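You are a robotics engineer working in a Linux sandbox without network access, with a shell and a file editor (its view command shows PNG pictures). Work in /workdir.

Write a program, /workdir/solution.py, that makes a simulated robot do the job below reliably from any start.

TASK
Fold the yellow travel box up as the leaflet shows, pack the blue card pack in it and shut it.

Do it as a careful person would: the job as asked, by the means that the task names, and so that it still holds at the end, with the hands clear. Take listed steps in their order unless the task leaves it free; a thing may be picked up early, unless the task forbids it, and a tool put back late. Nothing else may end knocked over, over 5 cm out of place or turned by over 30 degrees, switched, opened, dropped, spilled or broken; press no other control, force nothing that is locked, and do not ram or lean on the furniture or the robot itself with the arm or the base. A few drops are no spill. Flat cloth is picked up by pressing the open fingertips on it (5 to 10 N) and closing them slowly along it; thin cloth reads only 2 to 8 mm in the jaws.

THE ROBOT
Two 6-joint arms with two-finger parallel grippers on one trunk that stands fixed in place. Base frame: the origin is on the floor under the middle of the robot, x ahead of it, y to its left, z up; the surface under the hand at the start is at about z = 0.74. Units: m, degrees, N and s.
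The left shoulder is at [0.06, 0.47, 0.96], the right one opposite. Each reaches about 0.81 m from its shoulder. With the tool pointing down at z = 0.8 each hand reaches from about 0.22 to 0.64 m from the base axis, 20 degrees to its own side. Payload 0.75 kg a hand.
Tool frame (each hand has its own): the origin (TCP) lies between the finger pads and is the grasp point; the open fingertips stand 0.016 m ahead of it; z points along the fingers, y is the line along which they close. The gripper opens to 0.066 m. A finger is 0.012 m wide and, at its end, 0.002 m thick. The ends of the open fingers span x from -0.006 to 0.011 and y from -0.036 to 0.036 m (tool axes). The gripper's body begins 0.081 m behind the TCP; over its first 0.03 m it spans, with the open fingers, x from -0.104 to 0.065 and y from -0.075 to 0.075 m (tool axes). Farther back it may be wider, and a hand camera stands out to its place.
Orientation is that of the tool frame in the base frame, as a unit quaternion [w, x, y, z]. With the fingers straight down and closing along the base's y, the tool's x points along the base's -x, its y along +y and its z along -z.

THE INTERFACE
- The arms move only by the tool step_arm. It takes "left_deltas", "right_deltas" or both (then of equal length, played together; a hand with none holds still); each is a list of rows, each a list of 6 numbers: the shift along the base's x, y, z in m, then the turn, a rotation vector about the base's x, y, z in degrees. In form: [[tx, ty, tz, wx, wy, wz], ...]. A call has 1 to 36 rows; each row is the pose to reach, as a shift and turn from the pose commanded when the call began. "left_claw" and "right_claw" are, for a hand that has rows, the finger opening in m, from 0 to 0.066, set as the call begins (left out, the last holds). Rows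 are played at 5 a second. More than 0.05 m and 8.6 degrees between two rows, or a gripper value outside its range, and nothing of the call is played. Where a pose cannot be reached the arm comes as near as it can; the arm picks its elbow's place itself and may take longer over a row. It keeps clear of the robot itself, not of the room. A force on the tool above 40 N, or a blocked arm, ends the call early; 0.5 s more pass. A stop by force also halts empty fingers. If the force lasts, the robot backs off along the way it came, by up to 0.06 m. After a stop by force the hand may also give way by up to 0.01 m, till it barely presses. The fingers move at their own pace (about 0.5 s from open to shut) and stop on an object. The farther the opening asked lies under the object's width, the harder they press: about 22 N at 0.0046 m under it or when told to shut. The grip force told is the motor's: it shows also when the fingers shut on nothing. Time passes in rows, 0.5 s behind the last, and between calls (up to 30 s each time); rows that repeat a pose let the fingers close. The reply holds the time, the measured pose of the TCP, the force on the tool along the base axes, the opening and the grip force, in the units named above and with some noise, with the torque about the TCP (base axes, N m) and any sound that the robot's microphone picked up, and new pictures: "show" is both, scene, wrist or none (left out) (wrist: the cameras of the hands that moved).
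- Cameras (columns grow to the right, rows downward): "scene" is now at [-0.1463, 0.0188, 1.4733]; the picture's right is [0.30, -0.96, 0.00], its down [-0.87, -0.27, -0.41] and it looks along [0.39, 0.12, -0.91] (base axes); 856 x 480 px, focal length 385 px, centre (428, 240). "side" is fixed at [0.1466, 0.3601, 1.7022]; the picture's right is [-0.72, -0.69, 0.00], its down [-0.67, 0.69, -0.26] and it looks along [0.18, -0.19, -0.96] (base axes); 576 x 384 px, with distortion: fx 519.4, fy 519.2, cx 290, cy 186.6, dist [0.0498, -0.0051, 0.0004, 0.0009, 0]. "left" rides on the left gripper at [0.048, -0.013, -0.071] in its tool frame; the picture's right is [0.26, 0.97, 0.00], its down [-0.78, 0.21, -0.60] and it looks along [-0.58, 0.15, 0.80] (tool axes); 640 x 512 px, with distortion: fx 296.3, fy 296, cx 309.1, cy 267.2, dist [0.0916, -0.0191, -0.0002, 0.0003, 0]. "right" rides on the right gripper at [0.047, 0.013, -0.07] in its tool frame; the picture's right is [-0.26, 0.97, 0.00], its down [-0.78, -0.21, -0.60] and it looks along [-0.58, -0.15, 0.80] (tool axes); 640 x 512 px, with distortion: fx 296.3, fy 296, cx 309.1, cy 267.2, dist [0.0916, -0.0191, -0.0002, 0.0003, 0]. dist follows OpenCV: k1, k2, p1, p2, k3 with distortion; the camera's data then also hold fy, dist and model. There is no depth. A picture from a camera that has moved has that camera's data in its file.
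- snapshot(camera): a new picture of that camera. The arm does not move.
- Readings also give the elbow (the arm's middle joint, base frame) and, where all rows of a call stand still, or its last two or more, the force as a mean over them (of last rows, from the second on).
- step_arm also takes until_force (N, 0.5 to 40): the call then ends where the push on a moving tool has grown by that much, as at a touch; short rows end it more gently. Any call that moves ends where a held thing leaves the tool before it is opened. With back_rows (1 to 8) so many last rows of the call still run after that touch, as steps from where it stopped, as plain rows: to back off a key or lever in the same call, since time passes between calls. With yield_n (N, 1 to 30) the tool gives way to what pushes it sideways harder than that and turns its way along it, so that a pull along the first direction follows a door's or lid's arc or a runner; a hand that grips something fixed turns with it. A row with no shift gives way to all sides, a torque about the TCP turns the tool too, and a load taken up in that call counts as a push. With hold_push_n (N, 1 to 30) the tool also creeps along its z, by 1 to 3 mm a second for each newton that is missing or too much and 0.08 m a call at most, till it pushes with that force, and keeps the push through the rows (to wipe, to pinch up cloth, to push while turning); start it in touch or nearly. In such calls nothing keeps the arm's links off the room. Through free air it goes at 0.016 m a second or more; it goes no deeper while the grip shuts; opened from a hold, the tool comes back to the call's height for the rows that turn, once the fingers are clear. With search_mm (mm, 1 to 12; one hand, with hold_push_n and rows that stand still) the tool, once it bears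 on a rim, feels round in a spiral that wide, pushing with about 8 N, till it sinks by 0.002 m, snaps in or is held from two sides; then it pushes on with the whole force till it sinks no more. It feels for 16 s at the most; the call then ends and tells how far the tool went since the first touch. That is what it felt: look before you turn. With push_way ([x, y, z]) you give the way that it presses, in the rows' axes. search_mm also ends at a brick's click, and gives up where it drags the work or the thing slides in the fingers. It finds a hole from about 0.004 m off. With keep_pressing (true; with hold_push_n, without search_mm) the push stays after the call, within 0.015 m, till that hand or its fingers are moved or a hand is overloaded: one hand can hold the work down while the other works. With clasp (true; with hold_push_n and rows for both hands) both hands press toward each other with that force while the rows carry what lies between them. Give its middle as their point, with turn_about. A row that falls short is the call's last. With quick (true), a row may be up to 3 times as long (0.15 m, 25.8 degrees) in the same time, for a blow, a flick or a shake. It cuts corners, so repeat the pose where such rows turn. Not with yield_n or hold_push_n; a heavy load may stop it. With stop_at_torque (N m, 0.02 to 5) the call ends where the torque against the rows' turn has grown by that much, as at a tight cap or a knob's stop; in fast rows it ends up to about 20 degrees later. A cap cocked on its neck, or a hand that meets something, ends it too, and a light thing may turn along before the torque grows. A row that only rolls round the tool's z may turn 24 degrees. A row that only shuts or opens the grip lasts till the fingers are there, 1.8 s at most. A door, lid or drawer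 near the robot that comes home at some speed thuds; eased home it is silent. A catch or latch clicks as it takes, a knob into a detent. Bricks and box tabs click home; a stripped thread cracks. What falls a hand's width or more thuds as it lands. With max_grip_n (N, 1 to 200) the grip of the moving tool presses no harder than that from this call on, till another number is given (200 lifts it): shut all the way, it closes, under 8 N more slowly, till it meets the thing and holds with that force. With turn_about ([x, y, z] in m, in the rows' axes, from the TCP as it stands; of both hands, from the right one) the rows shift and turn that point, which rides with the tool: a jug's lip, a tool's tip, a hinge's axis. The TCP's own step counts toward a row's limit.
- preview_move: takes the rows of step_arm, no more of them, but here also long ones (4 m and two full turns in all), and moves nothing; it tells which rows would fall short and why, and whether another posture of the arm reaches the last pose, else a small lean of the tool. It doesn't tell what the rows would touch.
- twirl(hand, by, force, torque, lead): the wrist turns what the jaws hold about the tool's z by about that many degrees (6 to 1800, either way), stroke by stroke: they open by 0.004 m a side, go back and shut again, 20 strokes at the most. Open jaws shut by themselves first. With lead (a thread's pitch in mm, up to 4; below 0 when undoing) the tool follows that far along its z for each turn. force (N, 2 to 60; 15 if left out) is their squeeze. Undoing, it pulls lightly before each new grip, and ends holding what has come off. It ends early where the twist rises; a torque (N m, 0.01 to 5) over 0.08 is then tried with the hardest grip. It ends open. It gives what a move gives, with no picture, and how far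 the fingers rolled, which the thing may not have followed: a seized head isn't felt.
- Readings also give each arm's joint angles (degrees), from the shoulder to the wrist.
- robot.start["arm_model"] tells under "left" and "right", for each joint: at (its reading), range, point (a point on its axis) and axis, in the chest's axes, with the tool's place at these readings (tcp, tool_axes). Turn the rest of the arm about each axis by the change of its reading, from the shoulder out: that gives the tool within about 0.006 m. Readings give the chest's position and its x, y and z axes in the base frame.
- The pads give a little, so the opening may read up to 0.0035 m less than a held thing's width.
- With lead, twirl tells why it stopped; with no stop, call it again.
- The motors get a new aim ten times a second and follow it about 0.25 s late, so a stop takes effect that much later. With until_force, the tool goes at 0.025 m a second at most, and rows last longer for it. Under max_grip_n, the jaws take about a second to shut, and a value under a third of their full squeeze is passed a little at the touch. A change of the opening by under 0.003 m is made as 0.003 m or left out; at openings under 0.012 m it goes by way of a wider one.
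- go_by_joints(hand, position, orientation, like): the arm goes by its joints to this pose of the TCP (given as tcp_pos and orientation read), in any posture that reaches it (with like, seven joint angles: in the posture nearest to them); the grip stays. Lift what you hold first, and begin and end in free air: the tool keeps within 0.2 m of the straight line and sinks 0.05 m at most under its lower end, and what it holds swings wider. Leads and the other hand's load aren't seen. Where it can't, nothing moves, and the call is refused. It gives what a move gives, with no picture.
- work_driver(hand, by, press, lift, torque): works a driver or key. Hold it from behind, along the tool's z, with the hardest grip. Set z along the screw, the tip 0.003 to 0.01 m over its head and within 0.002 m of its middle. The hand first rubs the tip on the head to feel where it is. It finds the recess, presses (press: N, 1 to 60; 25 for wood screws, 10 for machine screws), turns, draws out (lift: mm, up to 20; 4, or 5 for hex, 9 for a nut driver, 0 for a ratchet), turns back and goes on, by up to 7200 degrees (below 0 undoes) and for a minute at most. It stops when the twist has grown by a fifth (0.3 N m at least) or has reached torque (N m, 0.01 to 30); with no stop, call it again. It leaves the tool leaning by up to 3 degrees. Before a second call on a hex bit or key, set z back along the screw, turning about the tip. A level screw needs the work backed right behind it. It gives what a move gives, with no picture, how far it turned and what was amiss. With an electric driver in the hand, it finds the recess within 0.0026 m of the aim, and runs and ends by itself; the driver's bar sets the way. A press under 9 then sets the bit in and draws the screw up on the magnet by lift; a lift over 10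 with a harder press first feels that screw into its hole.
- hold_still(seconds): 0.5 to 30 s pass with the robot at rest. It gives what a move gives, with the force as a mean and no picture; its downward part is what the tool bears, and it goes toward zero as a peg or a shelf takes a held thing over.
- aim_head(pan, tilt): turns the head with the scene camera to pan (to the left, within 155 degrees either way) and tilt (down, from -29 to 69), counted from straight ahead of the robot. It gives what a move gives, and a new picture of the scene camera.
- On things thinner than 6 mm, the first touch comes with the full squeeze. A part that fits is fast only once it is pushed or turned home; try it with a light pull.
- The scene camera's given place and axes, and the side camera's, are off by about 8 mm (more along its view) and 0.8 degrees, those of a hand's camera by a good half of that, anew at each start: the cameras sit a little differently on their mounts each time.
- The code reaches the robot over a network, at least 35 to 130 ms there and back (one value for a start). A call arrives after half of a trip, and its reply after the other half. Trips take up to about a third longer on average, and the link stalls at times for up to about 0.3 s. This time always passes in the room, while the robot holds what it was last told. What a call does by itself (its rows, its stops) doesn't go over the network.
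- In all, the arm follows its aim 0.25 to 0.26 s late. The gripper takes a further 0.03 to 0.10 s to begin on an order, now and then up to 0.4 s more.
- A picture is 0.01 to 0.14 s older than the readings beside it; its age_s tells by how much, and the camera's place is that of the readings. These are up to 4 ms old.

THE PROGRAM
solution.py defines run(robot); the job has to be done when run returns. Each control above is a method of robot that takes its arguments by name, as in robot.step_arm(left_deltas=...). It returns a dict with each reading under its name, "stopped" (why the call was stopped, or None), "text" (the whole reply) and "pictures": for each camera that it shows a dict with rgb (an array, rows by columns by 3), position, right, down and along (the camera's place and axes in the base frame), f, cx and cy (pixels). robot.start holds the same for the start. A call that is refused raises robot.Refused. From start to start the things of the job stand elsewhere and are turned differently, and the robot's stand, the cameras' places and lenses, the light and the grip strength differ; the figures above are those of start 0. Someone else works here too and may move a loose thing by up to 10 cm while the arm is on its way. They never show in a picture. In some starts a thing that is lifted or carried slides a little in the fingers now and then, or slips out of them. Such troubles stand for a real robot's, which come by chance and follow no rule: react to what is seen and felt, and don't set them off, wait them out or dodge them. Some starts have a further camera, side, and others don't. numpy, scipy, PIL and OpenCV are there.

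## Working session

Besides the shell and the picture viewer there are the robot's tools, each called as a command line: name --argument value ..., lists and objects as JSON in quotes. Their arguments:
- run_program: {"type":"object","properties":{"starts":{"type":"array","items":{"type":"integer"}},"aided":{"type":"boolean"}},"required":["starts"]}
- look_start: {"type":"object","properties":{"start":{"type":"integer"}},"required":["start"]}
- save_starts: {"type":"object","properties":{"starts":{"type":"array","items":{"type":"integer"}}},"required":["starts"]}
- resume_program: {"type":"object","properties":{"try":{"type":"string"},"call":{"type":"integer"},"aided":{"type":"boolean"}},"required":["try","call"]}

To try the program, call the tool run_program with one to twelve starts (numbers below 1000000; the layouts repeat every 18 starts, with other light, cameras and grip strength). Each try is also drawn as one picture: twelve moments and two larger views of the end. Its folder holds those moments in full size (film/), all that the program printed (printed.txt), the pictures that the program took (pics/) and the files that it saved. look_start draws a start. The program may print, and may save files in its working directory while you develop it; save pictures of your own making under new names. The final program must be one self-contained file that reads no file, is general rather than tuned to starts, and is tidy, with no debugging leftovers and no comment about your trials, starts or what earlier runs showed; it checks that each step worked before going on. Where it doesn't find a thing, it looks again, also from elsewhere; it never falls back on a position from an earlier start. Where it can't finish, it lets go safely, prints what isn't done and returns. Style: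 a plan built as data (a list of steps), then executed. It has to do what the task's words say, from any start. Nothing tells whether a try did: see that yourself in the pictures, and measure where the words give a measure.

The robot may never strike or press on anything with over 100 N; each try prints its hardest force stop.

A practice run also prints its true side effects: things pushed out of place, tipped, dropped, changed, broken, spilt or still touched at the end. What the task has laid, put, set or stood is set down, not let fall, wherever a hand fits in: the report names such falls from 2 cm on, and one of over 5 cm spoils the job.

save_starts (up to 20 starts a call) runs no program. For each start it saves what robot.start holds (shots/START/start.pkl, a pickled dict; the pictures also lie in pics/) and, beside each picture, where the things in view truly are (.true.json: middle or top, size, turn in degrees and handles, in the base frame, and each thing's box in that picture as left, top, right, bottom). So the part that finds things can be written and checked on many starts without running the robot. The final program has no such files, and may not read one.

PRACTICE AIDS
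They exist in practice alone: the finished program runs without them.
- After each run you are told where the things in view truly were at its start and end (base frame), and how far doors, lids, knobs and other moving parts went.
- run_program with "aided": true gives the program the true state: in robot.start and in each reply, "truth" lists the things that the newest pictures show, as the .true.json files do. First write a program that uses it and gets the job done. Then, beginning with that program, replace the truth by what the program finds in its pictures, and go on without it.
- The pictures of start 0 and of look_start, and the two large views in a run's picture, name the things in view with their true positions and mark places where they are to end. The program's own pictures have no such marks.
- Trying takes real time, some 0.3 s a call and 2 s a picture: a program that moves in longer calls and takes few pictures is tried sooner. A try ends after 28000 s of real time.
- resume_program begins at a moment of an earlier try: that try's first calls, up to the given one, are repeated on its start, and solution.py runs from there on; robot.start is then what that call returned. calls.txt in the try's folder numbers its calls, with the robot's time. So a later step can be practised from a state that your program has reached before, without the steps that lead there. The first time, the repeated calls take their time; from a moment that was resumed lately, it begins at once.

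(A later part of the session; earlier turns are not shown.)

run_program --starts '[504,505,506,507,508,509]'

```text
start 504: the program ran to its end; ended at 1379 s after 448 calls; force stops 0; side effects: none; picture: runs/126_start504/film.png
truly, at the start (base frame, m): yellow travel box middle [0.264, 0.224, 0.741], turned -117.0 degrees; blue card pack middle [0.315, -0.048, 0.752], turned -65.0 degrees; yellow travel box inside top [0.267, 0.222, 0.742], turned -117.0 degrees; yellow travel box right back ear middle [0.281, 0.088, 0.741], turned to 0.0 degrees (shut 90.0, open 0.0); yellow travel box right lid wing middle [0.36, 0.061, 0.741], turned to 0.0 degrees (shut 90.0, open 0.0); yellow travel box right inner wall middle [0.187, 0.077, 0.741], turned to 0.0 degrees (shut 90.0, open 0.0); yellow travel box right wall top middle [0.199, 0.099, 0.741], turned to 0.0 degrees (shut 90.0, open 0.0); yellow travel box right outer wall middle [0.211, 0.122, 0.741], turned to 0.0 degrees (shut 90.0, open 0.0); yellow travel box back wall middle [0.334, 0.187, 0.741], turned to -0.0 degrees (shut 90.0, open 0.0); yellow travel box lid middle [0.404, 0.151, 0.741], turned to -0.0 degrees (shut 90.0, open 0.0); yellow travel box tuck flap middle [0.471, 0.116, 0.741], turned to -0.0 degrees (shut 90.0, open 0.0); yellow travel box front wall middle [0.193, 0.26, 0.741], turned to 0.0 degrees (shut 90.0, open 0.0); yellow travel box left wall top middle [0.328, 0.348, 0.741], turned to 0.0 degrees (shut 90.0, open 0.0); yellow travel box left outer wall middle [0.316, 0.325, 0.741], turned to -0.0 degrees (shut 90.0, open 0.0); yellow travel box left front ear middle [0.246, 0.36, 0.741], turned to -0.0 degrees (shut 90.0, open 0.0); yellow travel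 box left inner wall middle [0.34, 0.371, 0.741], turned to 0.0 degrees (shut 90.0, open 0.0)
truly, at the end (base frame, m): yellow travel box middle [0.355, 0.026, 0.741], turned -88.0 degrees; blue card pack middle [0.348, 0.021, 0.754], turned -89.0 degrees; yellow travel box left wall top middle [0.353, 0.115, 0.788], turned to 87.5 degrees (shut 90.0, open 0.0); yellow travel box left front ear middle [0.321, 0.114, 0.763], turned to 89.5 degrees (shut 90.0, open 0.0); yellow travel box left outer wall middle [0.352, 0.117, 0.765], turned to 89.4 degrees (shut 90.0, open 0.0); yellow travel box left inner wall middle [0.353, 0.112, 0.765], turned to 91.6 degrees (shut 90.0, open 0.0); yellow travel box left lid wing middle [0.351, 0.109, 0.769], turned to 89.9 degrees (shut 90.0, open 0.0); yellow travel box left back ear middle [0.384, 0.116, 0.763], turned to 89.5 degrees (shut 90.0, open 0.0); yellow travel box right wall top middle [0.358, -0.062, 0.788], turned to 87.5 degrees (shut 90.0, open 0.0); yellow travel box right outer wall middle [0.358, -0.065, 0.765], turned to 89.4 degrees (shut 90.0, open 0.0); yellow travel box right inner wall middle [0.358, -0.06, 0.765], turned to 91.6 degrees (shut 90.0, open 0.0); yellow travel box right lid wing middle [0.356, -0.056, 0.769], turned to 91.5 degrees (shut 90.0, open 0.0); yellow travel box right back ear middle [0.389, -0.061, 0.763], turned to 89.5 degrees (shut 90.0, open 0.0); yellow travel box lid middle [0.356, 0.026, 0.786], turned to 91.3 degrees (shut 90.0, open 0.0); yellow travel box front wall middle [0.299, 0.025, 0.764], turned to 89.3 degrees (shut 90.0, open 0.0); yellow travel box tuck flap middle [0.301, 0.025, 0.763], turned to 88.1 degrees (shut 90.0, open 0.0)
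truly, parts that move: yellow travel box right back ear turns from 90 (shut) to 0 (open) degrees: 0 at the start, -25.9 to 152.5 on the way, 89.5 at the end; yellow travel box right lid wing turns from 90 (shut) to 0 (open) degrees: 0 at the start, -0.1 to 153 on the way, 91.5 at the end; yellow travel box right inner wall turns from 90 (shut) to 0 (open) degrees: 0 at the start, 0 to 105.3 on the way, 91.6 at the end; yellow travel box right wall top turns from 90 (shut) to 0 (open) degrees: 0 at the start, -0.3 to 103 on the way, 87.5 at the end; yellow travel box right outer wall turns from 90 (shut) to 0 (open) degrees: 0 at the start, -0.2 to 90.5 on the way, 89.4 at the end; yellow travel box back wall turns from 90 (shut) to 0 (open) degrees: -0 at the start, -0.1 to 118.8 on the way, 90.9 at the end; yellow travel box lid turns from 90 (shut) to 0 (open) degrees: -0 at the start, -44.2 to 91.3 on the way, 91.3 at the end; yellow travel box tuck flap turns from 90 (shut) to 0 (open) degrees: -0 at the start, -0.3 to 103.8 on the way, 88.1 at the end

start 505: the program ran to its end; ended at 1224 s after 417 calls; force stops 0; side effects: none; picture: runs/126_start505/film.png
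truly, at the start (base frame, m): yellow travel box middle [0.344, 0.162, 0.741], turned -84.0 degrees; blue card pack middle [0.366, -0.159, 0.752], turned -93.0 degrees; yellow travel box inside top [0.348, 0.162, 0.742], turned -84.0 degrees; yellow travel box right inner wall middle [0.361, -0.003, 0.741], turned to 0.0 degrees (shut 90.0, open 0.0); yellow travel box right wall top middle [0.358, 0.022, 0.741], turned to 0.0 degrees (shut 90.0, open 0.0); yellow travel box right outer wall middle [0.355, 0.048, 0.741], turned to 0.0 degrees (shut 90.0, open 0.0); yellow travel box right front ear middle [0.278, 0.041, 0.741], turned to -0.0 degrees (shut 90.0, open 0.0); yellow travel box right back ear middle [0.433, 0.058, 0.741], turned to 0.0 degrees (shut 90.0, open 0.0); yellow travel box left outer wall middle [0.332, 0.275, 0.741], turned to -0.0 degrees (shut 90.0, open 0.0); yellow travel box left wall top middle [0.329, 0.301, 0.741], turned to 0.0 degrees (shut 90.0, open 0.0); yellow travel box left back ear middle [0.41, 0.282, 0.741], turned to 0.0 degrees (shut 90.0, open 0.0); yellow travel box left inner wall middle [0.326, 0.326, 0.741], turned to 0.0 degrees (shut 90.0, open 0.0); yellow travel box left front ear middle [0.254, 0.265, 0.741], turned to -0.0 degrees (shut 90.0, open 0.0); yellow travel box right lid wing middle [0.514, 0.079, 0.741], turned to 0.0 degrees (shut 90.0, open 0.0); yellow travel box front wall middle [0.265, 0.153, 0.741], turned to 0.0 degrees (shut 90.0, open 0.0); yellow travel box back wall middle [0.423, 0.17, 0.741], turned to -0.0 degrees (shut 90.0, open 0.0)
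truly, at the end (base frame, m): yellow travel box middle [0.353, 0.028, 0.741], turned -88.0 degrees; blue card pack middle [0.349, 0.025, 0.754], turned -88.0 degrees; yellow travel box inside top [0.357, 0.029, 0.742], turned -88.0 degrees; yellow travel box left wall top middle [0.35, 0.117, 0.788], turned to 87.5 degrees (shut 90.0, open 0.0); yellow travel box left front ear middle [0.318, 0.116, 0.763], turned to 89.5 degrees (shut 90.0, open 0.0); yellow travel box left outer wall middle [0.35, 0.119, 0.765], turned to 89.4 degrees (shut 90.0, open 0.0); yellow travel box left lid wing middle [0.348, 0.111, 0.769], turned to 88.7 degrees (shut 90.0, open 0.0); yellow travel box left inner wall middle [0.35, 0.114, 0.765], turned to 91.6 degrees (shut 90.0, open 0.0); yellow travel box left back ear middle [0.382, 0.118, 0.762], turned to 89.5 degrees (shut 90.0, open 0.0); yellow travel box right wall top middle [0.356, -0.06, 0.788], turned to 87.8 degrees (shut 90.0, open 0.0); yellow travel box right front ear middle [0.323, -0.061, 0.763], turned to 89.5 degrees (shut 90.0, open 0.0); yellow travel box right outer wall middle [0.356, -0.063, 0.765], turned to 89.4 degrees (shut 90.0, open 0.0); yellow travel box right inner wall middle [0.355, -0.057, 0.765], turned to 91.3 degrees (shut 90.0, open 0.0); yellow travel box right lid wing middle [0.353, -0.054, 0.769], turned to 88.9 degrees (shut 90.0, open 0.0); yellow travel box right back ear middle [0.387, -0.059, 0.762], turned to 89.5 degrees (shut 90.0, open 0.0); yellow travel box lid middle [0.353, 0.028, 0.786], turned to 90.8 degrees (shut 90.0, open 0.0)
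truly, parts that move: yellow travel box right inner wall turns from 90 (shut) to 0 (open) degrees: 0 at the start, 0 to 106.3 on the way, 91.3 at the end; yellow travel box right wall top turns from 90 (shut) to 0 (open) degrees: 0 at the start, -0.3 to 102.3 on the way, 87.8 at the end; yellow travel box right outer wall turns from 90 (shut) to 0 (open) degrees: 0 at the start, -0.2 to 90.6 on the way, 89.4 at the end; yellow travel box right front ear turns from 90 (shut) to 0 (open) degrees: -0 at the start, -24.9 to 151.9 on the way, 89.5 at the end; yellow travel box right back ear turns from 90 (shut) to 0 (open) degrees: 0 at the start, -22.6 to 150.8 on the way, 89.5 at the end; yellow travel box left outer wall turns from 90 (shut) to 0 (open) degrees: -0 at the start, -0 to 90.5 on the way, 89.4 at the end; yellow travel box left wall top turns from 90 (shut) to 0 (open) degrees: 0 at the start, -0.3 to 101.7 on the way, 87.5 at the end; yellow travel box left back ear turns from 90 (shut) to 0 (open) degrees: 0 at the start, -22.6 to 151.8 on the way, 89.5 at the end

start 506: the program ran to its end; ended at 1297 s after 430 calls; force stops 0; side effects: none; picture: runs/126_start506/film.png
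truly, at the start (base frame, m): yellow travel box middle [0.379, 0.239, 0.741], turned -58.0 degrees; blue card pack middle [0.422, -0.052, 0.752], turned -74.0 degrees; yellow travel box inside top [0.382, 0.241, 0.742], turned -58.0 degrees; yellow travel box left back ear middle [0.385, 0.376, 0.741], turned to 0.0 degrees (shut 90.0, open 0.0); yellow travel box left lid wing middle [0.462, 0.409, 0.741], turned to 0.0 degrees (shut 90.0, open 0.0); yellow travel box right front ear middle [0.372, 0.102, 0.741], turned to -0.0 degrees (shut 90.0, open 0.0); yellow travel box left inner wall middle [0.291, 0.38, 0.741], turned to 0.0 degrees (shut 90.0, open 0.0); yellow travel box left wall top middle [0.304, 0.358, 0.741], turned to 0.0 degrees (shut 90.0, open 0.0); yellow travel box left outer wall middle [0.318, 0.336, 0.741], turned to -0.0 degrees (shut 90.0, open 0.0); yellow travel box back wall middle [0.446, 0.281, 0.741], turned to -0.0 degrees (shut 90.0, open 0.0); yellow travel box lid middle [0.512, 0.323, 0.741], turned to -0.0 degrees (shut 90.0, open 0.0); yellow travel box right inner wall middle [0.466, 0.099, 0.741], turned to 0.0 degrees (shut 90.0, open 0.0); yellow travel box left front ear middle [0.253, 0.293, 0.741], turned to -0.0 degrees (shut 90.0, open 0.0); yellow travel box right wall top middle [0.453, 0.12, 0.741], turned to 0.0 degrees (shut 90.0, open 0.0); yellow travel box right outer wall middle [0.439, 0.142, 0.741], turned to 0.0 degrees (shut 90.0, open 0.0); yellow travel box front wall middle [0.311, 0.197, 0.741], turned to 0.0 degrees (shut 90.0, open 0.0)
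truly, at the end (base frame, m): yellow travel box middle [0.359, 0.021, 0.741], turned -86.0 degrees; blue card pack middle [0.351, 0.021, 0.754], turned -86.0 degrees; yellow travel box inside top [0.363, 0.021, 0.742], turned -86.0 degrees; yellow travel box left wall top middle [0.353, 0.109, 0.788], turned to 87.8 degrees (shut 90.0, open 0.0); yellow travel box left outer wall middle [0.353, 0.112, 0.765], turned to 89.4 degrees (shut 90.0, open 0.0); yellow travel box left front ear middle [0.321, 0.107, 0.763], turned to 89.5 degrees (shut 90.0, open 0.0); yellow travel box left inner wall middle [0.353, 0.106, 0.765], turned to 91.3 degrees (shut 90.0, open 0.0); yellow travel box left lid wing middle [0.352, 0.103, 0.769], turned to 90.0 degrees (shut 90.0, open 0.0); yellow travel box left back ear middle [0.384, 0.111, 0.763], turned to 89.5 degrees (shut 90.0, open 0.0); yellow travel box right wall top middle [0.365, -0.068, 0.788], turned to 87.8 degrees (shut 90.0, open 0.0); yellow travel box right front ear middle [0.333, -0.07, 0.763], turned to 89.5 degrees (shut 90.0, open 0.0); yellow travel box right outer wall middle [0.365, -0.07, 0.765], turned to 89.4 degrees (shut 90.0, open 0.0); yellow travel box right inner wall middle [0.365, -0.065, 0.765], turned to 91.3 degrees (shut 90.0, open 0.0); yellow travel box right lid wing middle [0.363, -0.062, 0.769], turned to 90.0 degrees (shut 90.0, open 0.0); yellow travel box right back ear middle [0.396, -0.065, 0.763], turned to 89.5 degrees (shut 90.0, open 0.0); yellow travel box lid middle [0.359, 0.021, 0.786], turned to 91.3 degrees (shut 90.0, open 0.0)
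truly, parts that move: yellow travel box left back ear turns from 90 (shut) to 0 (open) degrees: 0 at the start, -24.9 to 147.7 on the way, 89.5 at the end; yellow travel box left lid wing turns from 90 (shut) to 0 (open) degrees: 0 at the start, 0 to 150.8 on the way, 90 at the end; yellow travel box right front ear turns from 90 (shut) to 0 (open) degrees: -0 at the start, -27.8 to 151.9 on the way, 89.5 at the end; yellow travel box left inner wall turns from 90 (shut) to 0 (open) degrees: 0 at the start, 0 to 106.6 on the way, 91.3 at the end; yellow travel box left wall top turns from 90 (shut) to 0 (open) degrees: 0 at the start, -0.4 to 102.2 on the way, 87.8 at the end; yellow travel box left outer wall turns from 90 (shut) to 0 (open) degrees: -0 at the start, -0.2 to 90.5 on the way, 89.4 at the end; yellow travel box back wall turns from 90 (shut) to 0 (open) degrees: -0 at the start, -0.1 to 95.7 on the way, 90.9 at the end; yellow travel box lid turns from 90 (shut) to 0 (open) degrees: -0 at the start, -44.3 to 91.3 on the way, 91.3 at the end
Trying to square the blank up: the right hand has no room to work.

start 507: the program ran to its end; ended at 1235 s after 423 calls; force stops 0; side effects: none; picture: runs/126_start507/film.png
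truly, at the start (base frame, m): yellow travel box middle [0.32, 0.228, 0.741], turned -88.0 degrees; blue card pack middle [0.326, -0.076, 0.752], turned -121.0 degrees; yellow travel box inside top [0.324, 0.228, 0.742], turned -88.0 degrees; yellow travel box right inner wall middle [0.326, 0.062, 0.741], turned to 0.0 degrees (shut 90.0, open 0.0); yellow travel box right wall top middle [0.325, 0.087, 0.741], turned to 0.0 degrees (shut 90.0, open 0.0); yellow travel box right outer wall middle [0.324, 0.113, 0.741], turned to 0.0 degrees (shut 90.0, open 0.0); yellow travel box right front ear middle [0.246, 0.112, 0.741], turned to -0.0 degrees (shut 90.0, open 0.0); yellow travel box right back ear middle [0.402, 0.118, 0.741], turned to 0.0 degrees (shut 90.0, open 0.0); yellow travel box front wall middle [0.241, 0.225, 0.741], turned to 0.0 degrees (shut 90.0, open 0.0); yellow travel box left back ear middle [0.394, 0.343, 0.741], turned to 0.0 degrees (shut 90.0, open 0.0); yellow travel box right lid wing middle [0.484, 0.133, 0.741], turned to 0.0 degrees (shut 90.0, open 0.0); yellow travel box left inner wall middle [0.314, 0.393, 0.741], turned to 0.0 degrees (shut 90.0, open 0.0); yellow travel box left wall top middle [0.315, 0.368, 0.741], turned to 0.0 degrees (shut 90.0, open 0.0); yellow travel box left lid wing middle [0.477, 0.333, 0.741], turned to 0.0 degrees (shut 90.0, open 0.0); yellow travel box left outer wall middle [0.316, 0.342, 0.741], turned to -0.0 degrees (shut 90.0, open 0.0); yellow travel box back wall middle [0.399, 0.23, 0.741], turned to -0.0 degrees (shut 90.0, open 0.0)
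truly, at the end (base frame, m): yellow travel box middle [0.353, 0.027, 0.741], turned -89.0 degrees; blue card pack middle [0.346, 0.023, 0.754], turned -89.0 degrees; yellow travel box inside top [0.357, 0.027, 0.742], turned -89.0 degrees; yellow travel box left wall top middle [0.351, 0.116, 0.788], turned to 88.1 degrees (shut 90.0, open 0.0); yellow travel box left front ear middle [0.319, 0.115, 0.763], turned to 89.5 degrees (shut 90.0, open 0.0); yellow travel box left outer wall middle [0.351, 0.118, 0.765], turned to 89.4 degrees (shut 90.0, open 0.0); yellow travel box left inner wall middle [0.351, 0.113, 0.765], turned to 91.0 degrees (shut 90.0, open 0.0); yellow travel box left lid wing middle [0.349, 0.109, 0.769], turned to 91.5 degrees (shut 90.0, open 0.0); yellow travel box left back ear middle [0.382, 0.116, 0.763], turned to 89.5 degrees (shut 90.0, open 0.0); yellow travel box right wall top middle [0.355, -0.062, 0.788], turned to 87.6 degrees (shut 90.0, open 0.0); yellow travel box right front ear middle [0.323, -0.062, 0.763], turned to 89.5 degrees (shut 90.0, open 0.0); yellow travel box right outer wall middle [0.355, -0.064, 0.765], turned to 89.4 degrees (shut 90.0, open 0.0); yellow travel box right inner wall middle [0.355, -0.059, 0.765], turned to 91.5 degrees (shut 90.0, open 0.0); yellow travel box right lid wing middle [0.353, -0.055, 0.769], turned to 91.0 degrees (shut 90.0, open 0.0); yellow travel box right back ear middle [0.386, -0.061, 0.763], turned to 89.5 degrees (shut 90.0, open 0.0); yellow travel box lid middle [0.353, 0.027, 0.786], turned to 91.2 degrees (shut 90.0, open 0.0)
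truly, parts that move: yellow travel box right inner wall turns from 90 (shut) to 0 (open) degrees: 0 at the start, 0 to 108.7 on the way, 91.5 at the end; yellow travel box right wall top turns from 90 (shut) to 0 (open) degrees: 0 at the start, -0.2 to 102.4 on the way, 87.6 at the end; yellow travel box right outer wall turns from 90 (shut) to 0 (open) degrees: 0 at the start, -0.2 to 90.5 on the way, 89.4 at the end; yellow travel box right front ear turns from 90 (shut) to 0 (open) degrees: -0 at the start, -32.7 to 155.7 on the way, 89.5 at the end; yellow travel box right back ear turns from 90 (shut) to 0 (open) degrees: 0 at the start, -25.4 to 150.7 on the way, 89.5 at the end; yellow travel box front wall turns from 90 (shut) to 0 (open) degrees: 0 at the start, 0 to 150.7 on the way, 89.4 at the end; yellow travel box left back ear turns from 90 (shut) to 0 (open) degrees: 0 at the start, -25.4 to 150.8 on the way, 89.5 at the end; yellow travel box right lid wing turns from 90 (shut) to 0 (open) degrees: 0 at the start, 0 to 152.8 on the way, 91 at the end

start 508: the program ran to its end; ended at 1223 s after 420 calls; force stops 0; side effects: none; picture: runs/126_start508/film.png
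truly, at the start (base frame, m): yellow travel box middle [0.338, 0.138, 0.741], turned -115.0 degrees; blue card pack middle [0.384, -0.179, 0.752], turned -95.0 degrees; yellow travel box inside top [0.342, 0.137, 0.742], turned -115.0 degrees; yellow travel box left outer wall middle [0.387, 0.242, 0.741], turned to -0.0 degrees (shut 90.0, open 0.0); yellow travel box left wall top middle [0.398, 0.265, 0.741], turned to 0.0 degrees (shut 90.0, open 0.0); yellow travel box left inner wall middle [0.409, 0.288, 0.741], turned to 0.0 degrees (shut 90.0, open 0.0); yellow travel box left back ear middle [0.457, 0.207, 0.741], turned to 0.0 degrees (shut 90.0, open 0.0); yellow travel box left front ear middle [0.316, 0.274, 0.741], turned to -0.0 degrees (shut 90.0, open 0.0); yellow travel box back wall middle [0.41, 0.104, 0.741], turned to -0.0 degrees (shut 90.0, open 0.0); yellow travel box front wall middle [0.267, 0.172, 0.741], turned to 0.0 degrees (shut 90.0, open 0.0); yellow travel box right back ear middle [0.36, 0.003, 0.741], turned to 0.0 degrees (shut 90.0, open 0.0); yellow travel box right inner wall middle [0.267, -0.011, 0.741], turned to 0.0 degrees (shut 90.0, open 0.0); yellow travel box left lid wing middle [0.526, 0.16, 0.741], turned to 0.0 degrees (shut 90.0, open 0.0); yellow travel box right wall top middle [0.278, 0.012, 0.741], turned to 0.0 degrees (shut 90.0, open 0.0); yellow travel box right lid wing middle [0.44, -0.021, 0.741], turned to 0.0 degrees (shut 90.0, open 0.0); yellow travel box right outer wall middle [0.289, 0.035, 0.741], turned to 0.0 degrees (shut 90.0, open 0.0)
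truly, at the end (base frame, m): yellow travel box middle [0.362, 0.014, 0.741], turned -86.0 degrees; blue card pack middle [0.357, 0.013, 0.754], turned -85.0 degrees; yellow travel box inside top [0.366, 0.014, 0.742], turned -86.0 degrees; yellow travel box left wall top middle [0.356, 0.102, 0.788], turned to 87.9 degrees (shut 90.0, open 0.0); yellow travel box left outer wall middle [0.355, 0.104, 0.765], turned to 89.4 degrees (shut 90.0, open 0.0); yellow travel box left front ear middle [0.324, 0.1, 0.763], turned to 89.5 degrees (shut 90.0, open 0.0); yellow travel box left inner wall middle [0.356, 0.099, 0.765], turned to 91.2 degrees (shut 90.0, open 0.0); yellow travel box left lid wing middle [0.354, 0.096, 0.769], turned to 90.0 degrees (shut 90.0, open 0.0); yellow travel box left back ear middle [0.387, 0.104, 0.763], turned to 89.5 degrees (shut 90.0, open 0.0); yellow travel box right wall top middle [0.368, -0.075, 0.788], turned to 87.7 degrees (shut 90.0, open 0.0); yellow travel box right front ear middle [0.336, -0.077, 0.763], turned to 89.5 degrees (shut 90.0, open 0.0); yellow travel box right outer wall middle [0.368, -0.077, 0.765], turned to 89.4 degrees (shut 90.0, open 0.0); yellow travel box right inner wall middle [0.368, -0.072, 0.765], turned to 91.4 degrees (shut 90.0, open 0.0); yellow travel box right lid wing middle [0.366, -0.069, 0.769], turned to 89.7 degrees (shut 90.0, open 0.0); yellow travel box right back ear middle [0.399, -0.073, 0.763], turned to 89.5 degrees (shut 90.0, open 0.0); yellow travel box lid middle [0.362, 0.014, 0.786], turned to 91.2 degrees (shut 90.0, open 0.0)
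truly, parts that move: yellow travel box left outer wall turns from 90 (shut) to 0 (open) degrees: -0 at the start, -0 to 90.5 on the way, 89.4 at the end; yellow travel box left wall top turns from 90 (shut) to 0 (open) degrees: 0 at the start, -0.2 to 101.4 on the way, 87.9 at the end; yellow travel box left inner wall turns from 90 (shut) to 0 (open) degrees: 0 at the start, 0 to 102.4 on the way, 91.2 at the end; yellow travel box left back ear turns from 90 (shut) to 0 (open) degrees: 0 at the start, -22.5 to 146.9 on the way, 89.5 at the end; yellow travel box left front ear turns from 90 (shut) to 0 (open) degrees: -0 at the start, -22.8 to 154 on the way, 89.5 at the end; yellow travel box back wall turns from 90 (shut) to 0 (open) degrees: -0 at the start, -0 to 96.1 on the way, 91 at the end; yellow travel box front wall turns from 90 (shut) to 0 (open) degrees: 0 at the start, 0 to 146.9 on the way, 89.3 at the end; yellow travel box right back ear turns from 90 (shut) to 0 (open) degrees: 0 at the start, -22.5 to 151.1 on the way, 89.5 at the end

start 509: the program ran to its end; ended at 1393 s after 451 calls; force stops 0; side effects: none; picture: runs/126_start509/film.png
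truly, at the start (base frame, m): yellow travel box middle [0.252, 0.172, 0.741], turned -124.0 degrees; blue card pack middle [0.324, -0.128, 0.752], turned -71.0 degrees; yellow travel box inside top [0.255, 0.17, 0.742], turned -124.0 degrees; yellow travel box right lid wing middle [0.328, -0.001, 0.741], turned to 0.0 degrees (shut 90.0, open 0.0); yellow travel box right back ear middle [0.253, 0.035, 0.741], turned to 0.0 degrees (shut 90.0, open 0.0); yellow travel box tuck flap middle [0.444, 0.04, 0.741], turned to -0.0 degrees (shut 90.0, open 0.0); yellow travel box left inner wall middle [0.346, 0.309, 0.741], turned to 0.0 degrees (shut 90.0, open 0.0); yellow travel box lid middle [0.382, 0.083, 0.741], turned to -0.0 degrees (shut 90.0, open 0.0); yellow travel box left wall top middle [0.331, 0.288, 0.741], turned to 0.0 degrees (shut 90.0, open 0.0); yellow travel box left outer wall middle [0.317, 0.267, 0.741], turned to -0.0 degrees (shut 90.0, open 0.0); yellow travel box left back ear middle [0.38, 0.221, 0.741], turned to 0.0 degrees (shut 90.0, open 0.0); yellow travel box back wall middle [0.318, 0.127, 0.741], turned to -0.0 degrees (shut 90.0, open 0.0); yellow travel box left front ear middle [0.251, 0.309, 0.741], turned to -0.0 degrees (shut 90.0, open 0.0); yellow travel box right outer wall middle [0.187, 0.078, 0.741], turned to 0.0 degrees (shut 90.0, open 0.0); yellow travel box right wall top middle [0.173, 0.057, 0.741], turned to 0.0 degrees (shut 90.0, open 0.0); yellow travel box right inner wall middle [0.159, 0.036, 0.741], turned to 0.0 degrees (shut 90.0, open 0.0)
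truly, at the end (base frame, m): yellow travel box middle [0.347, 0.028, 0.741], turned -90.0 degrees; blue card pack middle [0.343, 0.028, 0.754], turned -89.0 degrees; yellow travel box inside top [0.351, 0.028, 0.742], turned -90.0 degrees; yellow travel box left wall top middle [0.347, 0.117, 0.788], turned to 88.2 degrees (shut 90.0, open 0.0); yellow travel box left front ear middle [0.315, 0.117, 0.763], turned to 89.5 degrees (shut 90.0, open 0.0); yellow travel box left outer wall middle [0.347, 0.119, 0.765], turned to 89.4 degrees (shut 90.0, open 0.0); yellow travel box left inner wall middle [0.347, 0.114, 0.765], turned to 90.9 degrees (shut 90.0, open 0.0); yellow travel box left lid wing middle [0.345, 0.111, 0.769], turned to 89.8 degrees (shut 90.0, open 0.0); yellow travel box left back ear middle [0.378, 0.117, 0.763], turned to 89.5 degrees (shut 90.0, open 0.0); yellow travel box right wall top middle [0.347, -0.06, 0.788], turned to 87.6 degrees (shut 90.0, open 0.0); yellow travel box right outer wall middle [0.347, -0.063, 0.765], turned to 89.4 degrees (shut 90.0, open 0.0); yellow travel box right inner wall middle [0.347, -0.058, 0.765], turned to 91.5 degrees (shut 90.0, open 0.0); yellow travel box right lid wing middle [0.345, -0.054, 0.769], turned to 91.7 degrees (shut 90.0, open 0.0); yellow travel box right back ear middle [0.378, -0.06, 0.763], turned to 89.5 degrees (shut 90.0, open 0.0); yellow travel box lid middle [0.347, 0.028, 0.786], turned to 91.0 degrees (shut 90.0, open 0.0); yellow travel box front wall middle [0.29, 0.028, 0.764], turned to 89.3 degrees (shut 90.0, open 0.0)
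truly, parts that move: yellow travel box right lid wing turns from 90 (shut) to 0 (open) degrees: 0 at the start, -0.1 to 153.5 on the way, 91.7 at the end; yellow travel box right back ear turns from 90 (shut) to 0 (open) degrees: 0 at the start, -24.5 to 153.9 on the way, 89.5 at the end; yellow travel box tuck flap turns from 90 (shut) to 0 (open) degrees: -0 at the start, -0.8 to 112.9 on the way, 88.4 at the end; yellow travel box left inner wall turns from 90 (shut) to 0 (open) degrees: 0 at the start, 0 to 106.5 on the way, 90.9 at the end; yellow travel box lid turns from 90 (shut) to 0 (open) degrees: -0 at the start, -43.1 to 91 on the way, 91 at the end; yellow travel box left wall top turns from 90 (shut) to 0 (open) degrees: 0 at the start, -0.6 to 101.5 on the way, 88.2 at the end; yellow travel box left outer wall turns from 90 (shut) to 0 (open) degrees: -0 at the start, -0.1 to 90.5 on the way, 89.4 at the end; yellow travel box left back ear turns from 90 (shut) to 0 (open) degrees: 0 at the start, -24.5 to 152.5 on the way, 89.5 at the end
```

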